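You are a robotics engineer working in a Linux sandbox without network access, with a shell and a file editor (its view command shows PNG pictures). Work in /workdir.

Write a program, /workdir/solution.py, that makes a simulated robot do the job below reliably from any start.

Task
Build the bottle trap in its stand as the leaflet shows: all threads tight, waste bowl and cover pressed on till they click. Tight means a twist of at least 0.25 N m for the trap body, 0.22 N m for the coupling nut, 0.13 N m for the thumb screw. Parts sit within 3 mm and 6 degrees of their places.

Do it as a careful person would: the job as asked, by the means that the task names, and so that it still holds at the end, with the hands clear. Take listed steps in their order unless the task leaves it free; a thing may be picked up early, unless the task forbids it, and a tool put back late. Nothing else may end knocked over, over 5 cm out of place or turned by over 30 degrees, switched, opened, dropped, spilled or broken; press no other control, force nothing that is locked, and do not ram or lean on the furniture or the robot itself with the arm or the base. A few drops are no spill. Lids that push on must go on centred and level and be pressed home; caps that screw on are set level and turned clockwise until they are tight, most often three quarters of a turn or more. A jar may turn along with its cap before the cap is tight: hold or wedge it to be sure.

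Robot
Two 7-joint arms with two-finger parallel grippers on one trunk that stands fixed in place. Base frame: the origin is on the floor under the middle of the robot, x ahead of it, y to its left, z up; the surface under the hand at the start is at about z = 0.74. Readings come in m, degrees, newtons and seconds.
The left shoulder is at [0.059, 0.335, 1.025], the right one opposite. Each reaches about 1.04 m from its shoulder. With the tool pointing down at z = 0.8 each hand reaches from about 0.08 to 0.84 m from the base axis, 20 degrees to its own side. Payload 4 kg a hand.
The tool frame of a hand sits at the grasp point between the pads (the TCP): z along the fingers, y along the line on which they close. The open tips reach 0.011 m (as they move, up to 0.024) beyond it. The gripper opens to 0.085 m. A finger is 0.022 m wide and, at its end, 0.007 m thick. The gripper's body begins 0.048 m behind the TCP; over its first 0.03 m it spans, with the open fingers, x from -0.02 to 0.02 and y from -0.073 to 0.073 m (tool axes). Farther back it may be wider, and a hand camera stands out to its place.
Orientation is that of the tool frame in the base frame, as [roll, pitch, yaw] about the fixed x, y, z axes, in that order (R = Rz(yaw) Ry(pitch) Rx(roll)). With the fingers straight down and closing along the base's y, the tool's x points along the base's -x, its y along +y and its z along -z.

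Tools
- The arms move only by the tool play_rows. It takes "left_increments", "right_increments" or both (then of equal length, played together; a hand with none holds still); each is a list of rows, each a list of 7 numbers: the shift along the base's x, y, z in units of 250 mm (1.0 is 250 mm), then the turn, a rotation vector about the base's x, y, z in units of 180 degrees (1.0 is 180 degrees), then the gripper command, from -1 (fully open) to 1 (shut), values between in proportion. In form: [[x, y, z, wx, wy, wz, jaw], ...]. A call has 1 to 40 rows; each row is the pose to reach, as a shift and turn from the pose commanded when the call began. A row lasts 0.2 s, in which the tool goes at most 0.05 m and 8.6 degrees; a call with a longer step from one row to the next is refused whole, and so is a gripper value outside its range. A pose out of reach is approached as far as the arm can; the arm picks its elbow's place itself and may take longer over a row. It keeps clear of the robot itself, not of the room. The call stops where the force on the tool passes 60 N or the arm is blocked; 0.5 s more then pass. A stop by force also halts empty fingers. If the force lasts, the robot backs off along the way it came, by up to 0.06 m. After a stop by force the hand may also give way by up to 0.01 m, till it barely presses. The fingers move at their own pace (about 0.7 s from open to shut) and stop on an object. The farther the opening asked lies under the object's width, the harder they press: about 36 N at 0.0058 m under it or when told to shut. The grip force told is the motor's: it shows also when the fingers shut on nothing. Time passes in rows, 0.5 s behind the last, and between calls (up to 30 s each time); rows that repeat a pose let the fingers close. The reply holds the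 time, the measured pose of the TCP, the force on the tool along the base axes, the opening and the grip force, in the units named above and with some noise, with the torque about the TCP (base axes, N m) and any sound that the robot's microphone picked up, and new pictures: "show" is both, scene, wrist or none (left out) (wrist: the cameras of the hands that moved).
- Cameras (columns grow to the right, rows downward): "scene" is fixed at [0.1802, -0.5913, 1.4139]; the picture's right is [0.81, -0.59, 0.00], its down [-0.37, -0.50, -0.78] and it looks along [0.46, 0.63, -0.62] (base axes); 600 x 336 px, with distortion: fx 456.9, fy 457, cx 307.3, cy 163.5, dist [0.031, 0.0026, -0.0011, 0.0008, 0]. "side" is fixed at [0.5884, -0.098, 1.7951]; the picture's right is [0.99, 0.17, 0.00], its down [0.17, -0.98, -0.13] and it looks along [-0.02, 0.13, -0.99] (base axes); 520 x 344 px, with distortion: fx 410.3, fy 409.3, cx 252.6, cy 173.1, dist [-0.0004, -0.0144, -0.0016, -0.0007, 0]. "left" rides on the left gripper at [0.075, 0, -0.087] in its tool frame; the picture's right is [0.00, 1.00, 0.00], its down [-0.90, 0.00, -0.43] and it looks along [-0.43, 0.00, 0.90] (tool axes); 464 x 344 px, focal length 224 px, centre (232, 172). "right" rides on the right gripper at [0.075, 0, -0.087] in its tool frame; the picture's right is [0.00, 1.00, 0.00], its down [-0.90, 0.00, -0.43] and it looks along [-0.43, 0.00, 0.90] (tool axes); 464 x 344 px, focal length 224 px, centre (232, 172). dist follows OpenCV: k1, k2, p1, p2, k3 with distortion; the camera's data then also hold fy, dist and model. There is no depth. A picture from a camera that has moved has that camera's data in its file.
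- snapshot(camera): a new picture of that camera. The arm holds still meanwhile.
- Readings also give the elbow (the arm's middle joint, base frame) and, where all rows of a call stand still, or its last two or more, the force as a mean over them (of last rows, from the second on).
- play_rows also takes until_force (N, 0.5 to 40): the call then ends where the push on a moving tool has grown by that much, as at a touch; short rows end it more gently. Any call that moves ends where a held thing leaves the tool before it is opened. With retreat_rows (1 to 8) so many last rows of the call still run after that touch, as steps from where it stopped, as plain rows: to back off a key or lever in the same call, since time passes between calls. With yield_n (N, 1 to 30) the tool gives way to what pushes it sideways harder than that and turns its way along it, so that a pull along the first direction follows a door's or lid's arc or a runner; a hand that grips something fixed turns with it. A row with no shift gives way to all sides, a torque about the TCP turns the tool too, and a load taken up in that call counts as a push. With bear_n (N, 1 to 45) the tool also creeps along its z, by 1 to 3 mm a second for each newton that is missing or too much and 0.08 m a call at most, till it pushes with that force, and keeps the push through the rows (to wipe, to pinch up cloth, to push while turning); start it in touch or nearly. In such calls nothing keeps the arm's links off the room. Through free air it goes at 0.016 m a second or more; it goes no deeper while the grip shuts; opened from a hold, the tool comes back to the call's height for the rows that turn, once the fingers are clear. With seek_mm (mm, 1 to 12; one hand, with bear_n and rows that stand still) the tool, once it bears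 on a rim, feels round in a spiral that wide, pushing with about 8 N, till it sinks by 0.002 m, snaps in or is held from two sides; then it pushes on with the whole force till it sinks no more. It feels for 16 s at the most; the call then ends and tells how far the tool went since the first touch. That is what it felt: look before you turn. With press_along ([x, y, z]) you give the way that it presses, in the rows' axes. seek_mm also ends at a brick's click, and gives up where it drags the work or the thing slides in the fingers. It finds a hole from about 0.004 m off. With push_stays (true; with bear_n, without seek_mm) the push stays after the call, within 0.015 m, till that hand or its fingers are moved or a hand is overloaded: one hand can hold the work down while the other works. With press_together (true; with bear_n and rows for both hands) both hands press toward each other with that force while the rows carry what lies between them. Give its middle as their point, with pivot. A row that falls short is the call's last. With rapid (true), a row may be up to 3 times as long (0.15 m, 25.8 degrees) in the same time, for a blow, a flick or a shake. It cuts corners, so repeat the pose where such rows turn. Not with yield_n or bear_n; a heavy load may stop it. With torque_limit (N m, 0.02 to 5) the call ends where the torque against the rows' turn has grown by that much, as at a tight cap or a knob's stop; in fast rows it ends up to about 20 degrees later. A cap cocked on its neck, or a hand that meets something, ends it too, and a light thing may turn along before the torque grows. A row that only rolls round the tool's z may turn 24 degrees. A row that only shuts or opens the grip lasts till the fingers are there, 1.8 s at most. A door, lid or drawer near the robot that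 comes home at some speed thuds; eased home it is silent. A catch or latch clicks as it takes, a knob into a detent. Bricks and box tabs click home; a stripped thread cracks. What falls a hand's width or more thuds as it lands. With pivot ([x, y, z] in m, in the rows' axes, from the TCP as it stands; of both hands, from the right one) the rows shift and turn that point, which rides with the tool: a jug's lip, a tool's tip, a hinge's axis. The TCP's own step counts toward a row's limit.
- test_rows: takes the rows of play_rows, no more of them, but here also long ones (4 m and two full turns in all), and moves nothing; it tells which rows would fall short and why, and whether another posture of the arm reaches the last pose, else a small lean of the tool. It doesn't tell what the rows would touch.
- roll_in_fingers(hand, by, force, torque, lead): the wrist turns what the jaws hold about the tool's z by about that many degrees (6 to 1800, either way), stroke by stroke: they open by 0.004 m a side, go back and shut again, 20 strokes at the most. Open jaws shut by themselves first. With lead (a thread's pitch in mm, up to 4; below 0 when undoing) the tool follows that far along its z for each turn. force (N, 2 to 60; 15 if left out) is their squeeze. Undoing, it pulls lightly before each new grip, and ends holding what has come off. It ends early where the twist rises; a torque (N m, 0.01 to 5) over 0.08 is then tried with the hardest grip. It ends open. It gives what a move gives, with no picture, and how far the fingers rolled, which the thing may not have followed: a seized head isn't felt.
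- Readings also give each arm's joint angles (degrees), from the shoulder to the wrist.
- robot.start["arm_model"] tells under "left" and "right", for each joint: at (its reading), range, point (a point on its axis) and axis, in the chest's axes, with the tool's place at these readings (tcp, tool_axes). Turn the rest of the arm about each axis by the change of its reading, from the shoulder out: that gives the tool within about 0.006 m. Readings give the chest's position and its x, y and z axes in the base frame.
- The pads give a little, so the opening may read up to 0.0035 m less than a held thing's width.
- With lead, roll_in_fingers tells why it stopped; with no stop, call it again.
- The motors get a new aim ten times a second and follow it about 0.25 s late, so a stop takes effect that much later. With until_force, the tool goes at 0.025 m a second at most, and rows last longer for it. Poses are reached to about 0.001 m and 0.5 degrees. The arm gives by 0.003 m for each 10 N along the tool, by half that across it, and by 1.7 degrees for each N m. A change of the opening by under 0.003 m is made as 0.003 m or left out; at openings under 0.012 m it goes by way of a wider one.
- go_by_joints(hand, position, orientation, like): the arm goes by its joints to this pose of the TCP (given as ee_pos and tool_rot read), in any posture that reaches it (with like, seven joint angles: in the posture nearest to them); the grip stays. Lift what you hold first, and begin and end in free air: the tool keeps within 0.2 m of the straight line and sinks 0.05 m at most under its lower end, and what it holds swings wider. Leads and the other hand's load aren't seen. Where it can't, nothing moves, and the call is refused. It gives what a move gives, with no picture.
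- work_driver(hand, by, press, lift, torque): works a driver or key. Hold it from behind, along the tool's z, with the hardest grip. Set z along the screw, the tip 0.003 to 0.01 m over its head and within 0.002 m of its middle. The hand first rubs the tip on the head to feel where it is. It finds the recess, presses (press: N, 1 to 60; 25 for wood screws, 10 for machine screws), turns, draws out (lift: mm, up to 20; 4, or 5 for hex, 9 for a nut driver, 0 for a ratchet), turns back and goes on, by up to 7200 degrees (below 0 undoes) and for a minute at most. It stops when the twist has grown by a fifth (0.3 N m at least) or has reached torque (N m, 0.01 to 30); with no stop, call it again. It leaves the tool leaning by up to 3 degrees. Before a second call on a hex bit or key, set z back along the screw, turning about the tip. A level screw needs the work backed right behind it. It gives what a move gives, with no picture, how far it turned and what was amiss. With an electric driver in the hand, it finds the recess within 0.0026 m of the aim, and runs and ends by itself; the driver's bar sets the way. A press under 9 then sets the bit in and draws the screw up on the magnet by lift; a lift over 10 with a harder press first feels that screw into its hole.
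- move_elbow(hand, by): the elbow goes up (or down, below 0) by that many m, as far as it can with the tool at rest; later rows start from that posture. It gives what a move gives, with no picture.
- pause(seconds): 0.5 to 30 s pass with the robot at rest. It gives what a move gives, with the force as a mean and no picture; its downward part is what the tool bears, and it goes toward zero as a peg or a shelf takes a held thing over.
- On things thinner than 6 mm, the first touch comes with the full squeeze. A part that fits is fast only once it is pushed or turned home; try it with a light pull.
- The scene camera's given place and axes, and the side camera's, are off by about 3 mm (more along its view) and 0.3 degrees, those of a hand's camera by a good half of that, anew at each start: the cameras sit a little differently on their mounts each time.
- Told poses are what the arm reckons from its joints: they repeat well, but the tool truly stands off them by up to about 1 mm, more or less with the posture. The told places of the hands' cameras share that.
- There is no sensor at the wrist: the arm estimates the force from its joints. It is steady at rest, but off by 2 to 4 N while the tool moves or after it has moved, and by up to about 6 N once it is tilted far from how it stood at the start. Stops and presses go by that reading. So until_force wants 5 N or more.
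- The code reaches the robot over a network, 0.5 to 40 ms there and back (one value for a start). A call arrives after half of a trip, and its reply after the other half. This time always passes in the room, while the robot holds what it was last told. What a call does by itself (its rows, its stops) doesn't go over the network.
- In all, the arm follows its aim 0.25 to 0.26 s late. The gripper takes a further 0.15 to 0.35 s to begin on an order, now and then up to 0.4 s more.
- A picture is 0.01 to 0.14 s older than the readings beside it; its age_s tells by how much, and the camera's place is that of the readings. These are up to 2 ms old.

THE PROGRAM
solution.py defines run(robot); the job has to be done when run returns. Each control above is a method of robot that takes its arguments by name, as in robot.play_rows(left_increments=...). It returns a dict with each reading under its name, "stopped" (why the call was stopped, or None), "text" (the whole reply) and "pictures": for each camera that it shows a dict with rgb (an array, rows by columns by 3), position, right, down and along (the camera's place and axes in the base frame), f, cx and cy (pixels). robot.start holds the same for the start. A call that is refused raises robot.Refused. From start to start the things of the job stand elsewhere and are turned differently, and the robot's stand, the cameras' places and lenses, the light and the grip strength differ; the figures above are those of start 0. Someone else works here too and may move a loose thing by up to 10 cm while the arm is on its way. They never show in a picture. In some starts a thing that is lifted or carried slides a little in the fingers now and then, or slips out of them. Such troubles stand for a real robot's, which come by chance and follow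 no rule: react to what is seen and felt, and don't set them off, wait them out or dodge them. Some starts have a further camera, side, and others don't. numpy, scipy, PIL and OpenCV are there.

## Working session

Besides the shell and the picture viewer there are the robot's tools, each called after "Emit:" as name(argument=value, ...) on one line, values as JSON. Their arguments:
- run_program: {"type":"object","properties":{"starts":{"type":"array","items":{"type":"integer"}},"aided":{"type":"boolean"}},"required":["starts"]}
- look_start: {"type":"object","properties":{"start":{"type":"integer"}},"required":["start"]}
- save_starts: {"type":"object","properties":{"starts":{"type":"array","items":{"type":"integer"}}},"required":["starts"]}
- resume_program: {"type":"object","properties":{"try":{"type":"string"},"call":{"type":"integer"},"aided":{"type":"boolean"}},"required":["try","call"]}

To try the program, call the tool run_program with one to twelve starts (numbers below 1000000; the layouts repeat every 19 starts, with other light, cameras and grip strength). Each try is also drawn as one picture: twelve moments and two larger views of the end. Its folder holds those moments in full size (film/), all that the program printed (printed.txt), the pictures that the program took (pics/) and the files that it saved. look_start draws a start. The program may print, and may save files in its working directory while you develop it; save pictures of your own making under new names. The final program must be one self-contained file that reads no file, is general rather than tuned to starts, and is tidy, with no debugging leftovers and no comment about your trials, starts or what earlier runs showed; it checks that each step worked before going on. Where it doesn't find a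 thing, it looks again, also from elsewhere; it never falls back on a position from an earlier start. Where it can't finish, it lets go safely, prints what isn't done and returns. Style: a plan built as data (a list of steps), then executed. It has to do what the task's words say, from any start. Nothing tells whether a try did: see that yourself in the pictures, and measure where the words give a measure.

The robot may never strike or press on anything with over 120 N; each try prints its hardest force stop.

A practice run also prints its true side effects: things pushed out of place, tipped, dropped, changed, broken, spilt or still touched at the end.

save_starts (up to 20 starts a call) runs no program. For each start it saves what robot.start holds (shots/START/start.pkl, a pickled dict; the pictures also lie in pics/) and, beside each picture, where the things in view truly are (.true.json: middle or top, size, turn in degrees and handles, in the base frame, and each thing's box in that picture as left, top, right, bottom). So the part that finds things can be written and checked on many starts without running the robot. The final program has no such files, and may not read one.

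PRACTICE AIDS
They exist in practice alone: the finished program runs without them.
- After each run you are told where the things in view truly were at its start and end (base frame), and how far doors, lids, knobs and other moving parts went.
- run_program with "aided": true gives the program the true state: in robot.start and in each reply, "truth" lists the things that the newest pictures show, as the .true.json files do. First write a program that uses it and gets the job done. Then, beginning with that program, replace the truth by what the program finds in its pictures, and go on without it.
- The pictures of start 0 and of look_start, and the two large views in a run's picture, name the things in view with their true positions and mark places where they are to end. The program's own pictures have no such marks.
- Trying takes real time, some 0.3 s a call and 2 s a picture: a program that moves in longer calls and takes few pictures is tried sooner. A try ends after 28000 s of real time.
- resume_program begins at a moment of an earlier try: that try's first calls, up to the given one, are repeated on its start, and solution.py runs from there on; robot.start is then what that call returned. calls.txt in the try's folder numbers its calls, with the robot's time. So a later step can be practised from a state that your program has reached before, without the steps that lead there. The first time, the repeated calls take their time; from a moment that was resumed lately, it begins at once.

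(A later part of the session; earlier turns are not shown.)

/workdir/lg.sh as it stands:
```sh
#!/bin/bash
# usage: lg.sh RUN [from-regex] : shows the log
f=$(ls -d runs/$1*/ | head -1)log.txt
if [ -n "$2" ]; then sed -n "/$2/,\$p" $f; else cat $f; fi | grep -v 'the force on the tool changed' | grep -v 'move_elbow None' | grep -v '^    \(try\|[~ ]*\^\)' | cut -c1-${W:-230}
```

```bash
cd /workdir; for s in 1 9 3; do echo == $s; W=165 ./lg.sh 057_start$s 'flip ====' | grep -a 'flip\|####\|search:\|SHORT\|grip:\|feel: True\|! play'; done
```

```text
== 1
  44  114.9  flip ==== waste cover
  62  138.4    grip: r [ 631.7 -295.2  785.3] F[ 3.3 -0.8  2.6] T[-0.03  0.45  0.03] w 57.1 g 35
  81  169.8  recover #### Trouble('the fingers missed the waste cover')
  97  199.1  flip ==== waste cover
 120  219.5    grip: r [ 521.8 -327.2  785.4] F[2.2 0.1 0.3] T[-0.29  0.43 -0.04] w 58.0 g 34
 131  243.8  grip: l [ 470.6   23.7 1098.4] F[-0.6  2.4 -3. ] T[-0.03  0.   -0.35] w 27.5 g 35
 141  263.7    feel: True l [436.   61.7 788.5] F[-0.8  0.5 -0.3] T[-0.09 -0.13 -0.03] w 27.5 g 35 goal [435.3  62.5 784.3] foot 775.2
 156  285.0  search: [('waste cover', '[435.5  60.  774.9] yaw 0.0 tilt 180.0', 'TRUE [436.  60.] yaw -147.0 tilt 180 z [0.756, 0.775]')]
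 156  285.0  turn_over #### waste cover
 179  309.4      grip: l [435.5  60.9 789.6] F[-0.1 -0.2 -2. ] T[-0.02  0.09 -0.15] w 27.9 g 35
 196  335.6    grip: r [ 470.2  -23.3 1099.1] F[-1.1 -1.4 -1.5] T[ 0.23 -0.17 -0.39] w 57.5 g 35
 206  354.7      feel: True r [ 517.8 -324.1  782.8] F[-1.2  0.5  2.1] T[-0.17 -0.19  0.04] w 57.5 g 35 goal [ 516.9 -324.2  775.2] foot 759.9
 222  376.2    search: [('waste cover', '[ 516.2 -324.1  756.7] yaw -0.0 tilt 0.0', 'TRUE [ 517. -323.] yaw 118.0 tilt 0 z [0.756, 0.775]')]
 222  376.2  flip ==== trap cup
 245  398.8    grip: r [458.4 -12.7 820.7] F[ 1.9 -0.7  1. ] T[ 0.01  0.28 -0.05] w 51.7 g 35
 263  427.3  grip: l [ 470.5   35.7 1100. ] F[ 0.7  2.1 -2.9] T[-0.12  0.21 -0.32] w 58.4 g 34
 287  466.6  search: [('trap cup', '[434.8  59.1 813.9] yaw -1.9 tilt 179.9', 'TRUE [435.  59.] yaw 27.0 tilt 180 z [0.756, 0.814]')]
 287  466.6  turn_over #### trap cup
 308  498.9        search: [('trap cup', '[469.7  22.6 814.2] yaw -0.4 tilt 179.9', 'TRUE [470.  23.] yaw 28.0 tilt 180 z [0.756, 0.814]')]
 308  498.9  recover #### Trouble('moved: trap cup')
 312  509.2  flip ==== trap cup
 312  509.2  turn_over #### trap cup
 334  530.0      grip: l [470.1  23.3 805.9] F[-1.7 -0.2  1.7] T[ 0.08 -0.07 -0.18] w 58.8 g 34
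 352  558.4    grip: r [ 469.4  -36.  1099.7] F[-0.3 -2.2 -1.8] T[ 0.43 -0.22 -0.28] w 52.1 g 34
 378  598.4    search: [('trap cup', '[ 435.5 -324.9  756.4] yaw 57.6 tilt 0.1', 'TRUE [ 436. -323.] yaw 28.0 tilt 0 z [0.756, 0.814]')]
 378  598.4  flip ==== dip pipe
 401  624.8    grip: l [546.6 254.8 877.6] F[-1.3 -0.5 -0.1] T[ 0.06 -0.13 -0.17] w 31.9 g 35
 420  656.4  grip: r [ 468.2  -99.6 1100.2] F[ 0.  -1.3 -3. ] T[ 0.51 -0.18 -0.24] w 31.5 g 35
 430  674.0    feel: True r [ 461.6 -187.5  875.3] F[ 0.6 -0.1  1.1] T[-0.12  0.21  0.1 ] w 31.5 g 35 goal [ 461.9 -188.   871.1] foot 883.5
 444  693.0  search: [('dip pipe', '[ 461.5 -187.1  883.4] yaw -1.0 tilt 179.9', 'TRUE [ 462. -186.] yaw -31.0 tilt 180 z [0.756, 0.883]')]
 444  693.0  turn_over #### dip pipe
 463  725.4        search: [('waste cover', '[ 516.2 -324.1  756.6] yaw 0.0 tilt 0.0', 'TRUE [ 517. -323.] yaw 118.0 tilt 0 z [0.756, 0.775]')]
 463  725.4  recover #### Trouble('moved: waste cover')
 466  731.0  flip ==== dip pipe
 466  731.0  turn_over #### dip pipe
 483  746.8      grip: r [ 461.5 -187.4  882.1] F[-0.7  0.   1.6] T[-0.15 -0.13  0.12] w 31.5 g 35
 496  771.0    grip: l [ 471.8  100.3 1100.3] F[ 0.1  3.4 -1.4] T[ 0.03  0.26 -0.2 ] w 31.5 g 35
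 520  807.2    search: [('dip pipe', '[464.9 169.2 756. ] yaw 3.7 tilt 0.1', 'TRUE [465. 170.] yaw -60.0 tilt 0 z [0.756, 0.883]')]
== 9
  43  113.2  flip ==== waste strainer
  67  140.8    grip: r [ 477.7 -217.6  787.7] F[-1.3  1.   3.3] T[-0.22 -0.05  0.01] w 59.1 g 41
  79  165.4  grip: l [ 469.9   22.8 1099. ] F[ 1.2 -1.8 -0.7] T[-0.47  0.49  0.07] w 42.3 g 41
  89  185.2    feel: True l [546.4 143.9 783.1] F[ 3.  -2.  -0.2] T[0.28 0.5  0.05] w 42.1 g 40 goal [546.2 144.3 776.9] foot 777.0
 106  209.0  search: [('waste strainer', '[544.7 142.4 775.1] yaw 1.8 tilt 179.9', 'TRUE [545. 142.] yaw 164.0 tilt 180 z [0.756, 0.775]')]
 106  209.0  turn_over #### waste strainer
 129  232.2      grip: l [544.9 141.9 786.9] F[2.3 0.3 0.3] T[0.02 0.29 0.04] w 42.3 g 41
 147  260.9    grip: r [ 469.6  -25.9 1098.3] F[1.6 0.7 2.7] T[-0.07  0.15  0.63] w 59.1 g 42
 157  279.6      feel: True r [ 462.3 -268.7  788. ] F[-0.3  0.3  1.3] T[-0.02  0.02  0.08] w 59.1 g 42 goal [ 462.8 -268.9  783.6] foot 756.5
 173  301.5    search: [('waste strainer', '[ 463.8 -268.1  755.9] yaw 0.0 tilt 0.0', 'TRUE [ 463. -267.] yaw -103.0 tilt 0 z [0.756, 0.775]')]
 173  301.5  flip ==== coupling nut
 196  326.5    grip: l [551.3 305.9 790.9] F[1.6 0.4 0.3] T[-0.07  0.14  0.04] w 50.4 g 42
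 210  351.5  grip: r [ 470.7  -20.1 1097.2] F[ 0.6 -0.7 -0.2] T[-0.06  0.21  0.56] w 50.4 g 41
 235  390.6  search: [('coupling nut', '[ 436.8 -185.   785.2] yaw -0.6 tilt 179.9', 'TRUE [ 436. -184.] yaw -151.0 tilt 180 z [0.756, 0.785]')]
 235  390.6  turn_over #### coupling nut
 253  411.6      grip: r [ 436.1 -185.   791.1] F[-0.4  0.3  1.4] T[-0.01 -0.09 -0.03] w 50.8 g 42
 270  437.0    grip: l [ 469.4   20.  1099.8] F[ 2.4 -4.  -0.3] T[-0.35  0.44 -0.17] w 50.8 g 41
 280  454.4      feel: True l [544.  308.6 787.4] F[ 1.5 -0.4  0.4] T[0.01 0.29 0.08] w 50.8 g 41 goal [544.1 309.1 780.8] foot 758.9
 296  476.7    search: [('coupling nut', '[543.7 307.6 755.8] yaw 5.9 tilt 0.1', 'TRUE [544. 307.] yaw 90.0 tilt 0 z [0.756, 0.785]')]
 296  476.7  flip ==== trap body
 319  500.4    grip: l [640.4 220.9 844. ] F[2.3 0.6 0. ] T[-0.14  0.27  0.01] w 41.6 g 42
 337  529.5  grip: r [ 470.4  -67.3 1098.6] F[ 1.4 -1.  -0.4] T[-0.01  0.17  0.66] w 58.9 g 41
 347  547.3    feel: True r [ 443.7 -198.6  828.8] F[-1.3  0.1  0.6] T[-0.02 -0.16  0.09] w 58.9 g 41 goal [ 444.3 -198.8  822.7] foot 834.3
 362  567.9  search: [('trap body', '[ 445.  -197.1  832.7] yaw 29.4 tilt 179.9', 'TRUE [ 462. -186.] yaw 29.0 tilt 180 z [0.756, 0.832]')]
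 362  567.9  turn_over #### trap body
 385  599.3      grip: r [ 444.8 -197.2  832.1] F[-1.1  1.1  0.9] T[-0.22 -0.07  0.14] w 58.9 g 42
 404  628.4    grip: l [ 471.    67.3 1099.3] F[ 0.7 -1.  -1.6] T[-0.32  0.22  0.15] w 41.6 g 42
 414  647.8      feel: True l [546.2 165.1 842.8] F[ 1.7 -1.3  1.2] T[0.16 0.24 0.11] w 41.6 g 42 goal [546.4 164.8 839.6] foot 755.5
 431  670.3    search: [('trap body', '[545.4 163.4 755.7] yaw -93.7 tilt 0.1', 'TRUE [545. 163.] yaw -90.0 tilt 0 z [0.756, 0.832]')]
== 3
  46  122.2  flip ==== waste bowl
  71  149.9    grip: r [ 685.6 -343.8  819.7] F[ 0.3 -0.8  0.2] T[ 0.05  0.04 -0.02] w 48.4 g 37
  87  176.0  recover #### Trouble('the fingers missed the waste bowl')
  98  196.7      feel: True r [ 591.6 -321.6  822.4] F[0.8 0.5 1.6] T[-0.09  0.14  0.29] w 48.0 g 37 goal [ 591.5 -322.4  818.2] foot 756.6
 101  201.4  flip ==== waste bowl
 120  227.1      search: [('waste bowl', '[ 609.1 -311.7  756.3] yaw -0.1 tilt 0.1', 'TRUE [ 609. -310.] yaw 124.0 tilt 0 z [0.756, 0.804]')]
 120  227.1  recover #### Trouble('moved: waste bowl')
 123  234.3  flip ==== waste bowl
 141  251.8    grip: r [ 609.  -311.7  819.6] F[0.3 0.8 0.6] T[-0.14  0.02  0.18] w 48.0 g 37
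 158  277.9  grip: l [ 471.6   48.1 1091.3] F[-1.5  3.9 -2.3] T[ 0.16  0.11 -0.24] w 39.6 g 36
 168  297.2    feel: True l [486.3  11.2 809.3] F[-0.1  0.3  0. ] T[-0.14 -0.03 -0.05] w 39.6 g 36 goal [486.1  11.8 804.3] foot 805.3
 183  317.9  search: [('waste bowl', '[486.1  10.5 804.4] yaw -2.4 tilt 180.0', 'TRUE [487.  11.] yaw 83.0 tilt 180 z [0.756, 0.804]')]
 183  317.9  turn_over #### waste bowl
 201  339.2      grip: l [486.1  10.5 812.4] F[-0.6  0.5  1.6] T[-0.17 -0.05 -0.01] w 39.6 g 36
 214  362.5    grip: r [ 469.8  -52.3 1099. ] F[ 2.8 -2.4 -1.6] T[0.15 0.15 0.45] w 48.0 g 37
 224  380.8      feel: True r [ 485.3 -210.8  818.3] F[0.4 0.  1.3] T[-0.08  0.04  0.27] w 48.0 g 36 goal [ 484.4 -210.6  813.6] foot 757.0
 239  401.4    search: [('waste bowl', '[ 486.1 -210.4  756.2] yaw 0.0 tilt 0.1', 'TRUE [ 487. -209.] yaw -55.0 tilt 0 z [0.756, 0.804]')]
 239  401.4  flip ==== hair sieve
 263  428.6    grip: l [585.7 109.2 818.7] F[-1.1  0.8 -1.5] T[-0.28 -0.32 -0.12] w 44.4 g 36
 282  461.9  grip: r [ 470.1  -49.8 1100.9] F[2.7 0.  1.3] T[ 0.1  -0.03  0.3 ] w 44.0 g 37
 310  503.6  search: [('hair sieve', '[ 597.  -318.1  804.8] yaw -1.5 tilt 180.0', 'TRUE [ 598. -317.] yaw 164.0 tilt 180 z [0.756, 0.805]')]
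 310  503.6  turn_over #### hair sieve
 328  522.1      grip: r [ 597.2 -318.2  811.9] F[ 0.  -0.1 -0.2] T[-0.01 -0.08  0.2 ] w 44.8 g 36
 347  551.1    grip: l [ 470.3   49.4 1099.2] F[-0.8  1.6 -1.7] T[ 0.03  0.03 -0.31] w 44.8 g 37
 373  590.1    search: [('hair sieve', '[486.1   8.5 756.4] yaw -0.4 tilt 0.1', 'TRUE [487.   9.] yaw 45.0 tilt 0 z [0.756, 0.805]')]
 373  590.1  flip ==== waste cover
 396  614.3    grip: r [ 536.6 -366.1  785.1] F[-0.9  0.9 -0.1] T[-0.28 -0.2   0.09] w 58.0 g 37
 412  643.3  recover #### Trouble('the fingers missed the waste cover')
 424  665.3      feel: True r [ 542.1 -347.6  784.9] F[0.1 0.5 0.6] T[-0.13  0.03  0.21] w 58.0 g 37 goal [ 541.6 -347.4  781.3] foot 755.9
 427  670.4  flip ==== waste cover
 450  690.6    grip: r [ 542.6 -347.4  785.2] F[1.4 0.1 0.8] T[0.   0.22 0.22] w 57.5 g 36
 467  718.7  recover #### Trouble('the fingers missed the waste cover')
 483  746.9  flip ==== waste cover
 504  765.6    grip: r [ 538.6 -347.1  785.1] F[ 0.9 -0.2 -0.7] T[-0.01  0.    0.24] w 57.5 g 36
```

```bash
cd /workdir && ls && wc -l src/*.py && cat src/h_build.py
```

```text
cs.py
cut.sh
dev.py
devlib.py
dimfit.py
ed1.py
edit.py
geo.py
gv.py
lg.sh
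lib.py
log.py
log.txt
mk.sh
mk2.sh
mk3.sh
mk4.sh
mont.py
o0.txt
o1.txt
old
par.sh
pics
runs
s1.py
shots
show.py
sm.sh
solution.py
src
src_bak1
src_bak2
src_bak3
src_bak4
start0
t11.py
tab.py
u11.py
u8.py
u9.py
v
vis0.py
w1.py
w2.py
w3.py
w4.py
y0.py
y1.py
y2.py
   210 src/a_geom.py
    94 src/b_parts.py
    63 src/c_hand.py
   268 src/d_vision.py
   272 src/e_scene.py
   194 src/f_arm.py
   419 src/g_job.py
   350 src/h_build.py
    69 src/i_plan.py
  1939 total
# ---------------------------------------------------------------- building

STIFFNESS = 1.5 / MM     # newtons of push for each metre that the aim lies below the hand
STROKE = 270.0
OUTLET_HEADING = -73.0   # in the stand; three turns and a bit later the outlet points as in the leaflet


class Misplaced(Trouble):
    """A close look has shown that a part is not in its place."""


class Builder(Handler):
    """The skills that the plan calls for."""

    # -- the tower in the stand

    def seat(self, item, spin=0.0, above=0.0):
        return self.scene.stand @ frame(turn(EZ, spin), EZ * (item.seat + above) * MM)

    def spin(self, pose):
        return heading(pose[:3, 0]) - heading(self.scene.stand[:3, 0])

    def rim(self, step):
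        return self.scene.stand[2, 3] + step.rim * MM

    def nearest_hand(self):
        return min(self.hands, key=lambda hand: np.linalg.norm(hand.shoulder - self.scene.stand[:3, 3]))

    def find_tower(self, guide, views=(), load=()):
        """The stand's pose; with pictures, the tower is first moved to where they show the guide."""
        scene = self.scene
        if not views:
            return scene.stand
        others = [*scene.others(), *load]
        stand_shows = guide is STAND or max(view.shown(STAND, scene.stand, others) for view in views) > 0.3
        if stand_shows:
            score, stand = track(STAND, scene.stand, views, others, 8 * MM, (5, 5, 0.3, 0.05, 0.05, 3))
            if score < CONVINCING:
                raise TowerMoved("the stand is not where it was")
            if guide is STAND or np.greater(gap(stand, scene.stand), (2 * MM, 2)).any():
                scene.move_tower(stand)
        if guide is not STAND:
            pose, others = scene.poses[guide], [*scene.others(guide), *load]
            topmost = [(item.shape, scene.poses[item]) for item in {guide, *scene.built[-3:]}]
            found = clearest(topmost, views, 4 * MM, load) @ pose
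            found = fit(guide.shape, found, views, (1, 1, 0.3, 0.05, 0.05, 0.05), others, 2)
            if not stand_shows and agreement(guide, found, views, others)[0] < 0.35 * scene.scores[guide]:
                raise TowerMoved(f"the {guide.name} is not where it was")
            scene.move_tower(shift(*(found - pose)[:2, 3]) @ scene.stand)
        return scene.stand

    def refind_tower(self):
        scene, spot = self.scene, self.scene.stand[:3, 3]
        load = [(item.shape, inverse(scene.stand) @ scene.poses[item]) for item in scene.built]
        score, stand = find_slab(STAND, self.look_round(self.nearest_hand(), spot), ground_grid(spot, (0.2, 0.2), 4 * MM), load)
        if score < CONVINCING:
            raise TowerMoved("the stand is not to be seen")
        scene.move_tower(stand)

    def look_at_tower(self, hand, height):
        """Takes slanting pictures of the tower from three sides, between the open fingers."""
        self.park(self.other(hand))
        hand.opening, views = FULL_OPENING, []
        over = frame(DOWN, (*self.scene.stand[:2, 3], height + 35 * MM))
        for roll in np.array([120, 0, -120]) * np.copysign(1, hand.posture(hand.aim)[2]):
            self.travel(hand, hand.rolled(over, roll) @ shift(x=50 * MM))
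            views.append(hand.look())
        return views

    def inspect(self, hand, item):
        """Whether a picture shows the part in the tower as the scene has it."""
        scene, view = self.scene, hand.look()
        pose, others = scene.poses[item], scene.others(item)
        found = fit(item.shape, pose, [view], (2, 2, 3, 3, 3, 3), others)
        score = agreement(item, found, [view], others)[0]
        return score > 0.55 * scene.scores[item] and gap(found, pose)[0] < 2.5 * MM and angle_between(found[:3, 2], EZ) < 3

    def examine(self, hand, step):
        """Finds out whether the step's part is in its place, hangs on the tower or is not there at all."""
        item, scene = step.part, self.scene
        scene.poses[item] = self.seat(item, above=step.rim - item.seat)
        try:
            views = self.look_at_tower(hand, self.rim(step) + item.height)
        finally:
            del scene.poses[item]
        self.find_tower(step.guide, views)
        seat, others, options = self.seat(item, self.spin(self.last_seen[item]), item.proud), scene.others(), []
        radius, travel = item.shape.cloud[:, 1].max(), self.rim(step) - seat[2, 3]
        for tilt, side in [(0, 0), *itertools.product((5, 11, 19, 30, 42), range(0, 360, 30))]:
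            hinge = turn(EZ, side)
            pose = seat @ turned_about(np.eye(4), radius * hinge[:, 0], turn(hinge[:, 1], tilt))
            moves = np.array([seat[:3, :3] @ hinge @ (aside * MM, 0, up) for aside in ((-8, -4, 0, 4) if tilt > 15 else (0,))
                              for up in np.arange(0, max(travel - radius * np.radians(tilt), 0) + 3 * MM, 2 * MM)])
            scores = agreement(item, pose, views, others, moves)
            options.append((scores.max() + 0.05 * (tilt == 0), shift(*moves[scores.argmax()]) @ pose))
        poses = [fit(item.shape, pose, views, (1.5, 1.5, 2, 3, 3, 3), others)
                 for _, pose in sorted(options, key=lambda option: -option[0])[:3]]
        score, pose = max(((agreement(item, pose, views, others)[0] * (1.12 if pose is seat else 1), pose)
                           for pose in (seat, *poses)), key=lambda find: find[0])
        if score < 0.5 * scene.scores[item]:
            return
        if pose[2, 3] + radius * np.radians(angle_between(pose[:3, 2], EZ)) < seat[2, 3] + (4 if item.wall else 2.5) * MM:
            scene.built.append(item)
            pose = seat
        scene.poses[item] = pose

    # -- putting parts in

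    def place(self, step):
        """Puts a part in its place in the tower."""
        item, scene = step.part, self.scene
        if item in scene.built:
            return
        if item not in scene.poses:
            self.search([item])
        if item.is_ring and scene.on_tower(scene.poses[item]):
            hand = self.level_ring(step)
        else:
            hand, goal = self.fetch(step)
            (self.drop_over if item.wall else self.insert)(hand, goal, step)
        if item.is_ring or item is SCREW or not self.inspect(hand, item):
            self.examine(hand, step)
        else:
            scene.built.append(item)
        if item not in scene.built:
            raise Misplaced(f"the {item.name} does not sit right")

    def way_in(self, step, pose):
        """The way by which the step's part gets from this pose to its place, or None."""
        item = step.part
        spins = {CUP: SPINS[::4], BODY: [OUTLET_HEADING]}.get(item, SPINS)
        goals = [self.seat(item, spin, item.proud + step.early) for spin in spins]
        return self.choose(item, pose, goals, self.rim(step) + 8 * MM - goals[0][2, 3])

    def make_way(self, step):
        """Stands the step's part up or moves it to where it can be taken, or else its nearest neighbour farther off."""
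        scene, part = self.scene, step.part
        spot, to_be_raised = scene.poses[part][:3, 3], part is not SCREW and not is_upright(part, scene.poses[part])

        def to_tower(place):
            return getattr(self.way_in(step, place), "cost", np.inf)

        def to_its_foot(place):
            foot = (*apply(place, part.shape.middle)[:2], scene.board[2, 3])
            return getattr(self.choose(part, place, [frame(turn(EZ, spin), foot) for spin in SPINS]), "cost", np.inf)

        def distance(item):
            return np.linalg.norm(apply(scene.poses[item], item.shape.samples) - spot, axis=1).min()

        if scene.poses[part][2, 2] < -0.9:
            if self.turn_over(part):
                return
        elif (to_be_raised and self.relocate(part, to_tower, upright=True)
              or self.relocate(part, to_its_foot if to_be_raised else to_tower)):
            return
        if not scene.on_tower(scene.poses[part]):
            self.search([part])
            if np.linalg.norm(scene.poses[part][:3, 3] - spot) > 3 * MM:
                return
        for item in sorted((item for item in scene.poses if item is not part and item not in scene.built), key=distance):
            if distance(item) < 0.15 and self.relocate(
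                    item, lambda place: 0 if np.linalg.norm(place[:3, 3] - spot) > 0.19 else np.inf):
                return
        raise Trouble(f"no hand can get at the {part.name}")

    def fetch(self, step):
        """Picks the step's part up; returns the hand and the part's place in the stand's frame."""
        item, scene = step.part, self.scene
        for _ in range(6):
            if item.is_ring and scene.poses[item][2, 2] < 0:
                scene.poses[item] = scene.poses[item] @ frame(turn(EX, 180), EZ * item.height)
            way = self.way_in(step, scene.poses[item])
            if way:
                self.pick(item, way)
                return way.hand, inverse(scene.stand) @ way.goal
            self.make_way(step)
        raise Trouble(f"no hand can get at the {item.name}")

    def insert(self, hand, goal, step):
        """Takes the held part to its place and lets go; where it sticks, it is lined up anew, then nudged about."""
        item, rim, find_base = step.part, self.rim(step), partial(self.find_tower, step.guide)
        for nudges in (NUDGES[:1], NUDGES[:1], KEY_NUDGES * (item is CUP) + NUDGES[1:5], NUDGES[5:]):
            place, mouth = self.line_up(hand, goal, rim, find_base), rim
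            if step.ledge:
                mouth = self.scene.stand[2, 3] + step.ledge * MM
                self.gauge(hand, place, mouth)
            if self.lower(hand, place, mouth, nudges, 0 if step.early else 4 * MM):
                return self.let_go(hand, frame(turn(EZ, heading(hand.load[:3, 0])), place[:3, 3] - step.early * MM * EZ))
            hand.rise(rim + 8 * MM - hand.load[2, 3], 0.01)
        raise Trouble(f"the {item.name} does not go in")

    def drop_over(self, hand, goal, step):
        """Lets a rubber ring go with the finger tips just above the rim."""
        item, rim = step.part, self.rim(step)
        place = self.line_up(hand, goal, rim, partial(self.find_tower, step.guide))
        self.check_held(hand, hand.look())
        tool = place @ inverse(hand.in_hand)
        tool = shift(z=rim + 0.5 * MM - apply(tool, hand_cloud(hand.held_width))[:, 2].min()) @ tool
        hand.settle(shift(z=(item.grip + 1.5) * MM) @ tool)
        hand.settle(tool)
        self.let_go(hand)

    def level_ring(self, step):
        """Pins the sides of a hanging ring to the rim, turns it level, draws its high side over the edge and down."""
        item, seat, pose = step.part, self.seat(step.part), self.scene.poses[step.part]
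        outside, pose = np.ptp(item.shape.cloud[:, 0]), frame(pose[:3, :3], (*seat[:2, 3], pose[2, 3]))
        hinge = unit(np.cross(pose[:3, 2], EZ))
        rot = turn(hinge, angle_between(pose[:3, 2], EZ)) @ pose[:3, :3]
        level = frame(rot, pose[:3, 3] + MM * EZ + 2.5 * MM * np.cross(hinge, EZ))
        options = [(hand, pinch(outside, -1.5 * MM, heading(hinge @ pose[:3, :3]) + side, pitch).tool, abs(pitch))
                   for hand in self.hands for side in (90, -90) for pitch in range(-45, 46, 5)]
        hand, grasp, _ = min(options, key=lambda option: 0.1 * option[2] + sum(
            option[0].effort(place @ option[1]) for place in (pose, level)))
        self.park(self.other(hand))
        hand.opening = outside + JAW_ROOM
        self.travel(hand, shift(z=self.rim(step) + 0.03 - pose[2, 3]) @ pose @ grasp)
        hand.feel(pose @ grasp, step=4 * MM)
        hand.settle(pose @ grasp)
        hand.set_opening(outside - 3 * MM)
        hand.play([blend(pose, level, share) @ grasp for share in np.arange(1, 9) / 8])
        lowest = min(level[2, 3], max(seat[2, 3] + 2.5 * MM, level[2, 3] - 15 * MM))
        hand.feel(frame(rot, (*seat[:2, 3], lowest)) @ grasp, 12, 1.5 * MM)
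        hand.set_opening(outside + JAW_ROOM)
        self.withdraw(hand)
        return hand

    # -- pressing and screwing

    def reach_for(self, hand, item, roll):
        """Brings the open fingers round a part in the tower; returns the pose in which they are to close."""
        scene, grasp = self.scene, clasp(item.width * MM, item.grip * MM).tool
        hand.opening = item.width * MM + JAW_ROOM
        self.travel(hand, shift(z=item.height - item.grip * MM + 25 * MM) @ hand.rolled(scene.poses[item] @ grasp, roll))
        self.find_tower(item, [hand.look()], [(HAND_BULK, self.other(hand).pose)])
        tool = hand.rolled(scene.poses[item] @ grasp, roll)
        hand.settle(hand.leaned(shift(z=item.height - item.grip * MM + 5 * MM) @ tool))
        if hand.feel(tool) and hand.pose[2, 3] > tool[2, 3] + 2 * MM:
            raise Trouble(f"the fingers met something beside the {item.name}")
        return tool

    def press(self, step):
        """Pushes a part down, a little harder each time, until it clicks."""
        item, hand = step.part, self.nearest_hand()
        self.park(self.other(hand))
        tool = self.reach_for(hand, item, np.clip(hand.posture(hand.aim)[2], -90, 90))
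        hand.settle(tool)
        hand.grip(item, item.width * MM)
        light = hand.force[2]
        while not hand.clicked and hand.force[2] - light < step.push and hand.aim[2, 3] > tool[2, 3] - 0.035:
            hand.play([shift(z=-2.5 * MM) @ hand.aim] * 3)
        self.withdraw(hand)
        if not hand.clicked:
            raise Trouble(f"the {item.name} did not click")
        hand.clicked, self.scene.poses[item] = False, self.seat(item)

    @contextmanager
    def steadying(self, hand):
        """Holds the waste bowl from the side, the camera above the fingers, while something else is done."""
        scene = self.scene

        def hold(yaw):
            rot = tool_rotation(yaw, -90)
            return frame(rot, apply(scene.poses[BOWL], EZ * 20 * MM) - 8 * MM * rot[:, 2])

        yaw = min(hand.outward * np.arange(60, 165, 15), key=lambda yaw: hand.effort(hold(yaw)))
        self.park(self.other(hand))
        hand.opening = 0.075
        self.travel(hand, hold(yaw) @ shift(z=-0.08))
        self.find_tower(FIBRE_WASHER, [hand.look()])
        try:
            hand.settle(hold(yaw) @ shift(z=-0.04))
            hand.feel(hold(yaw), step=4 * MM)
            hand.grip(BOWL, 0.05)
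            yield
        finally:
            self.withdraw(self.other(hand))
            hand.set_opening(0.075)
            hand.move(hand.aim @ shift(z=-0.08))

    def screw(self, step):
        """Turns a part clockwise, stroke by stroke, until it has twice borne well over the twist that it needs."""
        hand, proofs = self.nearest_hand(), 0
        self.park(self.other(hand))
        with self.steadying(self.other(hand)) if step.steadied else nullcontext():
            self.reach_for(hand, step.part, -STROKE / 2)
            for _ in range(16):
                proofs += self.stroke(hand, step) > 1.3 * step.torque
                if proofs == 2:
                    break
        self.withdraw(hand)
        if proofs < 2 or self.degrees_left(step) > 180:
            raise Trouble(f"the {step.part.name} is not tight")

    def degrees_left(self, step):
        return 360 * (self.scene.poses[step.part] - self.seat(step.part))[2, 3] / MM / step.lead

    def stroke(self, hand, step):
        """Turns back, grips, turns on and lets go; returns the twist that the part bore at the end."""
        item, scene, left = step.part, self.scene, self.degrees_left(step)
        length = min(STROKE, left + 90)
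        start = hand.rolled(scene.poses[item] @ clasp(item.width * MM, item.grip * MM).tool, -STROKE / 2)
        hand.roll(-STROKE / 2 - hand.posture(hand.aim)[2], 20)
        hand.settle(start)
        hand.grip(item, item.width * MM)
        fast, slack, held = np.clip(left - 60, 0, length), hand.torque[2], None

        def bear(share):
            hand.play([shift(z=-share * step.push / STIFFNESS) @ hand.pose] * 2)

        bear(0.3)
        stopped = hand.roll(fast, 20, torque_limit=0.6)
        if fast < length and not stopped:
            bear(1)
            stopped = hand.roll(length - fast, 2.5, torque_limit=1.5 * step.torque)
        if stopped or length > left:
            bear(1)
            for _ in range(10):
                hand.play([hand.aim @ frame(turn(EZ, 1.5))] * 3)
                if hand.torque[2] - slack > 2.1 * step.torque:
                    break
            held = hand.torque[2]
        turned = (heading(start[:3, 0]) - heading(hand.pose[:3, 0]) + 20) % 360 - 20
        scene.poses[item] = self.seat(item, self.spin(scene.poses[item]) - turned, max(0.0, left - turned) / 360 * step.lead)
        hand.play([hand.pose])
        hand.set_opening(item.width * MM + JAW_ROOM)
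        return 0.0 if held is None else held - hand.torque[2]

    # -- troubles

    def clear_hands(self):
        """Puts down what the hands hold and takes them out of the way."""
        for hand in sorted(self.hands, key=lambda hand: (hand.holds(), hand.pose[2, 2])):
            hand.rest()
            hand.aim = hand.pose
            if hand.holds():
                self.put_away(hand)
            if hand.held:
                self.scene.fallen.add(hand.held)
                self.last_seen[hand.held], hand.held = hand.load, None
            self.withdraw(hand)
            self.park(hand)

    def recover(self, step, trouble):
        """Clears the hands and finds the tower, and a part that got lost over it, again."""
        self.clear_hands()
        if isinstance(trouble, TowerMoved):
            self.refind_tower()
        pose = self.scene.poses.get(step.part, self.last_seen.get(step.part))
        if step.part not in self.scene.built and self.scene.on_tower(pose) and not isinstance(trouble, Misplaced):
            self.examine(self.nearest_hand(), step)
```

```bash
cd /workdir && cat src/i_plan.py && cat y1.py && cat log.py && cat mk3.sh sm.sh lg.sh
```

```text
# ---------------------------------------------------------------- the plan

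@dataclass(frozen=True)
class Step:
    """One step of the leaflet (lengths in mm)."""

    skill: object
    part: Item
    guide: Item = None       # the piece on which the part is lined up
    rim: float = 0.0         # height above the board of what the part has to pass
    ledge: float = 0.0       # and of the ledge round its hole, where that lies deeper
    early: float = 0.0       # how far above its seat the fingers let go of it
    lead: float = 0.0        # of the thread
    torque: float = 0.0      # N m from which the thread is tight
    push: float = 0.0        # N to bear down with
    steadied: bool = False   # whether the other hand holds the bowl


PLAN = [
    Step(Builder.place, CUP, guide=STAND, rim=34),
    Step(Builder.place, SIEVE, guide=CUP, rim=78),
    Step(Builder.place, SEAL, guide=CUP, rim=88),
    Step(Builder.place, BODY, guide=CUP, rim=88),
    Step(Builder.screw, BODY, lead=2, torque=0.25, push=24),
    Step(Builder.place, PIPE, guide=BODY, rim=141),
    Step(Builder.place, WASHER, guide=PIPE, rim=196),
    Step(Builder.place, SLIP_RING, guide=PIPE, rim=196),
    Step(Builder.place, NUT, guide=PIPE, rim=196),
    Step(Builder.screw, NUT, lead=2, torque=0.22, push=22),
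    Step(Builder.place, BOWL, guide=PIPE, rim=196),
    Step(Builder.press, BOWL, push=35),
    Step(Builder.place, GASKET, guide=BOWL, rim=226),
    Step(Builder.place, FIBRE_WASHER, guide=BOWL, rim=226),
    Step(Builder.place, STRAINER, guide=BOWL, rim=227, early=4.5),
    Step(Builder.place, SCREW, guide=STRAINER, rim=230, ledge=213.4),
    Step(Builder.screw, SCREW, lead=1, torque=0.13, push=6, steadied=True),
    Step(Builder.place, COVER, guide=SCREW, rim=245),
    Step(Builder.press, COVER, push=35),
]
ATTEMPTS = 8


def persist(robot, action, recover=lambda trouble: None):
    """Does something, recovering from troubles and trying again; returns the last trouble if it never works."""
    trouble = None
    for _ in range(ATTEMPTS):
        try:
            if trouble:
                recover(trouble)
            action()
            return None
        except (Trouble, robot.Refused) as error:
            trouble = error
    return trouble


def run(robot):
    builder, todo = Builder(robot), list(PLAN)
    trouble = persist(robot, builder.survey)
    while todo and not trouble:
        step = todo[0]
        trouble = persist(robot, partial(step.skill, builder, step), partial(builder.recover, step))
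        todo = todo if trouble else todo[1:]
    if builder.scene:
        persist(robot, builder.clear_hands)
    if trouble:
        print(f"Stopped: {trouble}. Not done:", ", ".join(f"{step.skill.__name__} the {step.part.name}" for step in todo))
    else:
        print("The bottle trap is built.")
ATTEMPTS=4
def tyaw(hand,*names):
    o=hand.robot.snapshot(camera='scene')
    return [TRUTH[n]['yaw'] for n in names]
def exp_screw(self,step):
    snap(self,step);log('screw ====',step.part.name)
    hand=self.nearest_hand();oth=self.other(hand);item=step.part;scene=self.scene
    self.park(oth)
    names=[item.name,'waste bowl' if item is SCREW else 'trap cup' if item is BODY else 'trap body']
    with self.steadying(oth) if step.steadied else nullcontext():
        self.reach_for(hand,item,-STROKE/2);log('start yaw',tyaw(hand,*names))
        while self.degrees_left(step)>STROKE+60: self.stroke(hand,step)
        def begin(roll=-STROKE/2):
            start=hand.rolled(scene.poses[item]@clasp(item.width*MM,item.grip*MM).tool,roll)
            hand.roll(roll-hand.posture(hand.aim)[2],20);hand.settle(start)
        def bear(share): hand.play([shift(z=-share*step.push/STIFFNESS)@hand.pose]*2)
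        def steps(n,d):
            out=[]
            for i in range(n):
                hand.play([hand.aim@frame(turn(EZ,d))]);out.append((hand.torque[2],oth.torque[2]))
            return np.array(out)
        def show(tag,o): log(tag,'mean %.3f sd %.3f oth %.3f'%(o[:,0].mean(),o[:,0].std(),o[:,1].mean()),o[:,0],'F',hand.force,tyaw(hand,*names))
        left=self.degrees_left(step);begin();hand.grip(item,item.width*MM);bear(0.3);hand.roll(left-90,20);hand.play([hand.pose]);hand.set_opening(item.width*MM+JAW_ROOM)
        scene.poses[item]=self.seat(item,self.spin(scene.poses[item])-(left-90),90/360*step.lead)
        begin();show('free',steps(8,2));hand.grip(item,item.width*MM);bear(1)
        base=None
        for k in range(22):
            o=steps(4,2);show('at %d'%(-90+8*(k+1)),o);base=o[:,0].mean() if base is None else base
            if o[:,0].mean()-base>2.2*step.torque: break
        hand.play([hand.pose]);hand.set_opening(item.width*MM+JAW_ROOM);show('free',steps(8,2))
        scene.poses[item]=self.seat(item,self.spin(scene.poses[item])-105)
        if item is SCREW:
            for d,n,b in ((2,20,1),(8,12,1),(20,8,1),(8,12,0),(8,12,3)):
                begin();show('free',steps(8,2));hand.grip(item,item.width*MM);bear(b);show('slip %d bear %d'%(d,b),steps(n,d));hand.play([hand.pose]);hand.set_opening(item.width*MM+JAW_ROOM);show('free',steps(8,2))
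            for tq in (0.1,0.13,0.16,0.2,0.25,0.3):
                begin(0);o=hand.robot.roll_in_fingers(hand=hand.side,by=120,force=60,torque=tq,lead=1);hand.read(o);hand.aim=hand.pose
                log('rif',tq,[l for l in o['text'].split('\n') if not l.startswith(('clock','left','right','chest','truth'))],tyaw(hand,*names))
    self.withdraw(hand)
exp_screw.__name__='screw'
PLAN=[replace(st,skill=exp_screw) if st.lead else st for st in PLAN]
# ---- dev logging
import pickle,time,traceback,sys
np.set_printoptions(suppress=True,precision=2,linewidth=220)
TRUTH={};LOG=open('log.txt','w');CLK=[0,0];VIEWS=[];DEPTH=[0]
def log(*a): print('%4d %6.1f'%(CLK[1],CLK[0]),'  '*DEPTH[0],*a,file=LOG,flush=True)
class Spy:
    def __init__(s,r):
        s._r=r;s.start=r.start;s.Refused=r.Refused
        for t in r.start.get('truth') or []: TRUTH[t['name']]=t
    def __getattr__(s,n):
        f=getattr(s._r,n)
        def g(**k):
            o=f(**k);CLK[1]+=1;CLK[0]=o.get('clock',CLK[0])
            for t in o.get('truth') or []: TRUTH[t['name']]=t
            ex=[l for l in o.get('text','').split('\n') if l.startswith('heard')]
            if o.get('stopped') or ex or n=='move_elbow': log('!',n,str(o.get('stopped'))[:110],*ex)
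            return o
        return g
def mm(P): return np.round(P[:3,3]*1000,1)
def tstr(it):
    t=TRUTH.get({'stand':'trap stand'}.get(it.name,it.name))
    if not t: return ''
    c=np.array(t['centre'])
    if it is BODY and t['tilt']<20: c=c-turn(EZ,t['yaw'])[:,0]*0.02
    return 'TRUE %s yaw %s tilt %s z %s'%(np.round(c[:2]*1000),t['yaw'],t['tilt'],t['foot_top_z'])
def pstr(P): return '%s yaw %.1f tilt %.1f'%(mm(P),heading(P[:3,0]),angle_between(P[:3,2],EZ))
def hstr(h): return '%s %s F%s T%s w %.1f g %.0f'%(h.side[0],mm(h.pose),h.force,h.torque,h.width*1000,h.squeeze)
def wrapm(cls,name,before=None,after=None):
    f=getattr(cls,name)
    def g(*a,**k):
        if before: log(name,before(*a,**k))
        DEPTH[0]+=1
        try: r=f(*a,**k)
        finally: DEPTH[0]-=1
        if after:
            m=after(r,*a,**k)
            if m: log(name+':',m)
        return r
    setattr(cls,name,g)
LAST={}
_track,_agree,_fit=track,agreement,fit
def track(item,*a,**k):
    r=_track(item,*a,**k);LAST[item.name]=r;return r
def agreement(item,*a,**k):
    r=_agree(item,*a,**k);LAST['score']=r;return r
def fit(*a,**k):
    r=_fit(*a,**k);LAST['fit']=r;return r
def _look(r,h):
    VIEWS.append(dict(side=h.side,call=CLK[1],rgb=np.uint8(h.robot._last['rgb']) if 0 else None,told=r.told,tool=r.tool,w=r.opening,mount=h.mount,tint=h.tint,f=r.focal,c=r.centre,truth=dict(TRUTH),
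      held=h.held and h.held.name,in_hand=h.in_hand,poses={i.name:p for i,p in BUILDER[0].scene.poses.items()} if BUILDER[0].scene else {},stand=BUILDER[0].scene and BUILDER[0].scene.stand,board=BUILDER[0].scene and BUILDER[0].scene.board))
    return ''
BUILDER=[None]
wrapm(Handler,'__init__',after=lambda r,s,rb:BUILDER.__setitem__(0,s))
wrapm(Arm,'look',after=_look)
wrapm(Handler,'survey',after=lambda r,s:'\n'+'\n'.join('      %-14s %.2f %s %s'%(i.name,s.scene.scores[i],pstr(p),tstr(i)) for i,p in s.scene.poses.items())+'\n stand '+pstr(s.scene.stand)+tstr(STAND))
wrapm(Handler,'feel_board',after=lambda r,s,h,v:'%s %.2f'%(h.side,h.correction[2]*1000))
wrapm(Handler,'search',before=lambda s,i:[x.name for x in i],after=lambda r,s,i:[(x.name,pstr(s.scene.poses[x]),tstr(x)) for x in i])
wrapm(Handler,'confirm',after=lambda r,s,v,i,**k:'%.2f/%.2f %s %s'%(LAST.get(i.name,[0])[0],s.scene.scores[i],pstr(s.scene.poses[i]),tstr(i)))
wrapm(Handler,'pick',before=lambda s,i,w:'%s %s pitch %.0f w %.0f cost %.1f posture %s -> %s'%(i.name,w.hand.side,angle_between(w.grasp.tool[:3,2],-EZ),w.grasp.width*1000,w.cost,np.array(w.hand.posture(s.scene.poses[i]@w.grasp.tool)),np.array(w.hand.posture(w.goal@w.grasp.tool))))
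wrapm(Handler,'check_held',before=None,after=lambda r,s,h,v:'in hand %s axis %s | %s %s'%(mm(h.in_hand),h.in_hand[:3,2]*57.3,pstr(v.tool@h.in_hand),tstr(h.held)))
wrapm(Handler,'let_go',before=lambda s,h,p=None:' part '+pstr(h.pose@h.in_hand))
wrapm(Arm,'settle',after=lambda r,h,g:SET.append((CLK[1],gap(h.pose,g)[0]*1000)));SET=[]
wrapm(Handler,'turn_over',before=lambda s,i:'#### '+i.name)
wrapm(Builder,'level_ring',before=lambda *a:'')
wrapm(Handler,'relocate',before=lambda s,i,*a,**k:(i.name,k))
wrapm(Arm,'feel',after=lambda r,h,g,*a,**k:(r or h.held) and '%s %s goal %s %s'%(r,hstr(h),mm(g),'foot %.1f'%((h.pose@h.in_hand)[2,3]*1000) if h.held else ''))
wrapm(Builder,'find_tower',after=lambda r,s,g,v=None,o=():v and 'shown %.2f stand %.2f yaw %.1f/%s | %s %.2f %s %s'%(v[0].shown(STAND,r,[*s.scene.others(),*o]),LAST.get('stand',[0])[0],heading(r[:3,0]),TRUTH.get('trap stand',{}).get('yaw'),g.name,_agree(g,LAST['fit'],v,[*s.scene.others(g),*o])[0],pstr(LAST['fit']),tstr(g)))
wrapm(Builder,'inspect',after=lambda r,s,h,i:'%s %.2f %s vs %s %s'%(r,LAST['score'][0],pstr(LAST['fit']),mm(s.scene.poses[i]),tstr(i)))
wrapm(Builder,'stroke',after=lambda r,s,h,st:'twist %.2f left %.0f %s yaw %.1f'%(r,s.degrees_left(st),hstr(h),heading(h.pose[:3,0])))
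wrapm(Builder,'examine',after=lambda r,s,h,st:'%s %.2f/%.2f %s %s'%(st.part in s.scene.built,LAST['score'][0],s.scene.scores[st.part],pstr(s.scene.poses[st.part]) if st.part in s.scene.poses else 'ABSENT',tstr(st.part)))
wrapm(Builder,'recover',before=lambda s,st,t:'#### '+repr(t))
wrapm(Builder,'put_away',before=lambda s,h:h.held.name)
wrapm(Arm,'grip',after=lambda r,h,i,w:i not in BUILDER[0].scene.built and hstr(h))
STATES={}
def snap(b,st):
    sc=b.scene;nm=lambda d:{i.name:v for i,v in d.items()}
    STATES[CLK[1]]=dict(step=[i for i,s in enumerate(PLAN) if s is st][0],board=sc.board,stand=sc.stand,poses=nm(sc.poses),scores=nm(sc.scores),built=[i.name for i in sc.built],backdrop=np.float16(sc.backdrop),last=nm(b.last_seen),
        hands=[{k:getattr(h,k) for k in ('correction','mount','tint','aim','opening','clicked','held_width')} for h in b.hands],start={k:v for k,v in START[0].items() if k not in('pictures','truth','text')})
    return '==== '+st.part.name
def restore(b,S):
    BY={p.name:p for p in PARTS};nm=lambda d:{BY[i]:v for i,v in d.items()}
    sc=b.scene=Scene(S['board'],S['stand']);sc.poses,sc.scores,sc.built,sc.backdrop,b.last_seen=nm(S['poses']),nm(S['scores']),[BY[n] for n in S['built']],np.float64(S['backdrop']),nm(S['last'])
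    for h,d in zip(b.hands,S['hands']): h.__dict__.update(d)
START=[None];RESUME=None
_follow=Arm.follow
def follow(h,poses):
    try: _follow(h,poses)
    except Trouble as e:
        k=int(np.argmin([gap(h.pose,p)[0] for p in poses]))
        log('SHORT',hstr(h),'near',k,len(poses),mm(poses[k]),'gap',np.array(gap(h.pose,poses[k]))*(1000,1),'posture',np.array(h.posture(poses[k])),'last',mm(poses[-1]),np.array(h.posture(poses[-1])),'q',h.joints,'elbow',h.elbow,'z',h.pose[:3,2],[l for l in h.reply['text'].split('\n') if not l.startswith(('clock','left','right','chest','truth'))][:3]);raise
Arm.follow=follow
for n in ('place','press','screw'):
    old=getattr(Builder,n);wrapm(Builder,n,before=snap);getattr(Builder,n).__name__=n
    PLAN=[replace(st,skill=getattr(Builder,n)) if st.skill is old else st for st in PLAN]
_run=run
def run(robot):
    global PLAN
    try:
        if RESUME:
            o=robot.pause(seconds=0.5);robot.start.update({**RESUME['start'],**o});PLAN0=PLAN
            def survey(b): restore(b,RESUME);[h.rest() for h in b.hands]
            Handler.survey=survey;_snap=RESUME['step']
            for i in range(_snap): PLAN[i]=replace(PLAN[i],skill=lambda *a:None)
        START[0]=robot.start;_run(Spy(robot))
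    except Exception as e:
        log(traceback.format_exc());print('EXC',repr(e))
    finally: log('settle',np.round([e for _,e in SET],1));pickle.dump(VIEWS,open('views.pkl','wb'));pickle.dump(STATES,open('states.pkl','wb'))
#!/bin/bash
(for f in src/*.py; do cat $f; echo; echo; done; cat log.py "$@") > solution.py
#!/bin/bash
# usage: sm.sh RUN : troubles of each start
for d in runs/$1_start*; do echo "== $d: $(tail -1 $d/calls.txt | cut -d' ' -f1,2) | $(tail -1 $d/printed.txt | cut -c1-150)"; grep -a '####\|relocate\|SHORT\|Traceback' $d/log.txt | cut -c1-${W:-130} | head -${N:-14}; done
#!/bin/bash
# usage: lg.sh RUN [from-regex] : shows the log
f=$(ls -d runs/$1*/ | head -1)log.txt
if [ -n "$2" ]; then sed -n "/$2/,\$p" $f; else cat $f; fi | grep -v 'the force on the tool changed' | grep -v 'move_elbow None' | grep -v '^    \(try\|[~ ]*\^\)' | cut -c1-${W:-230}
```

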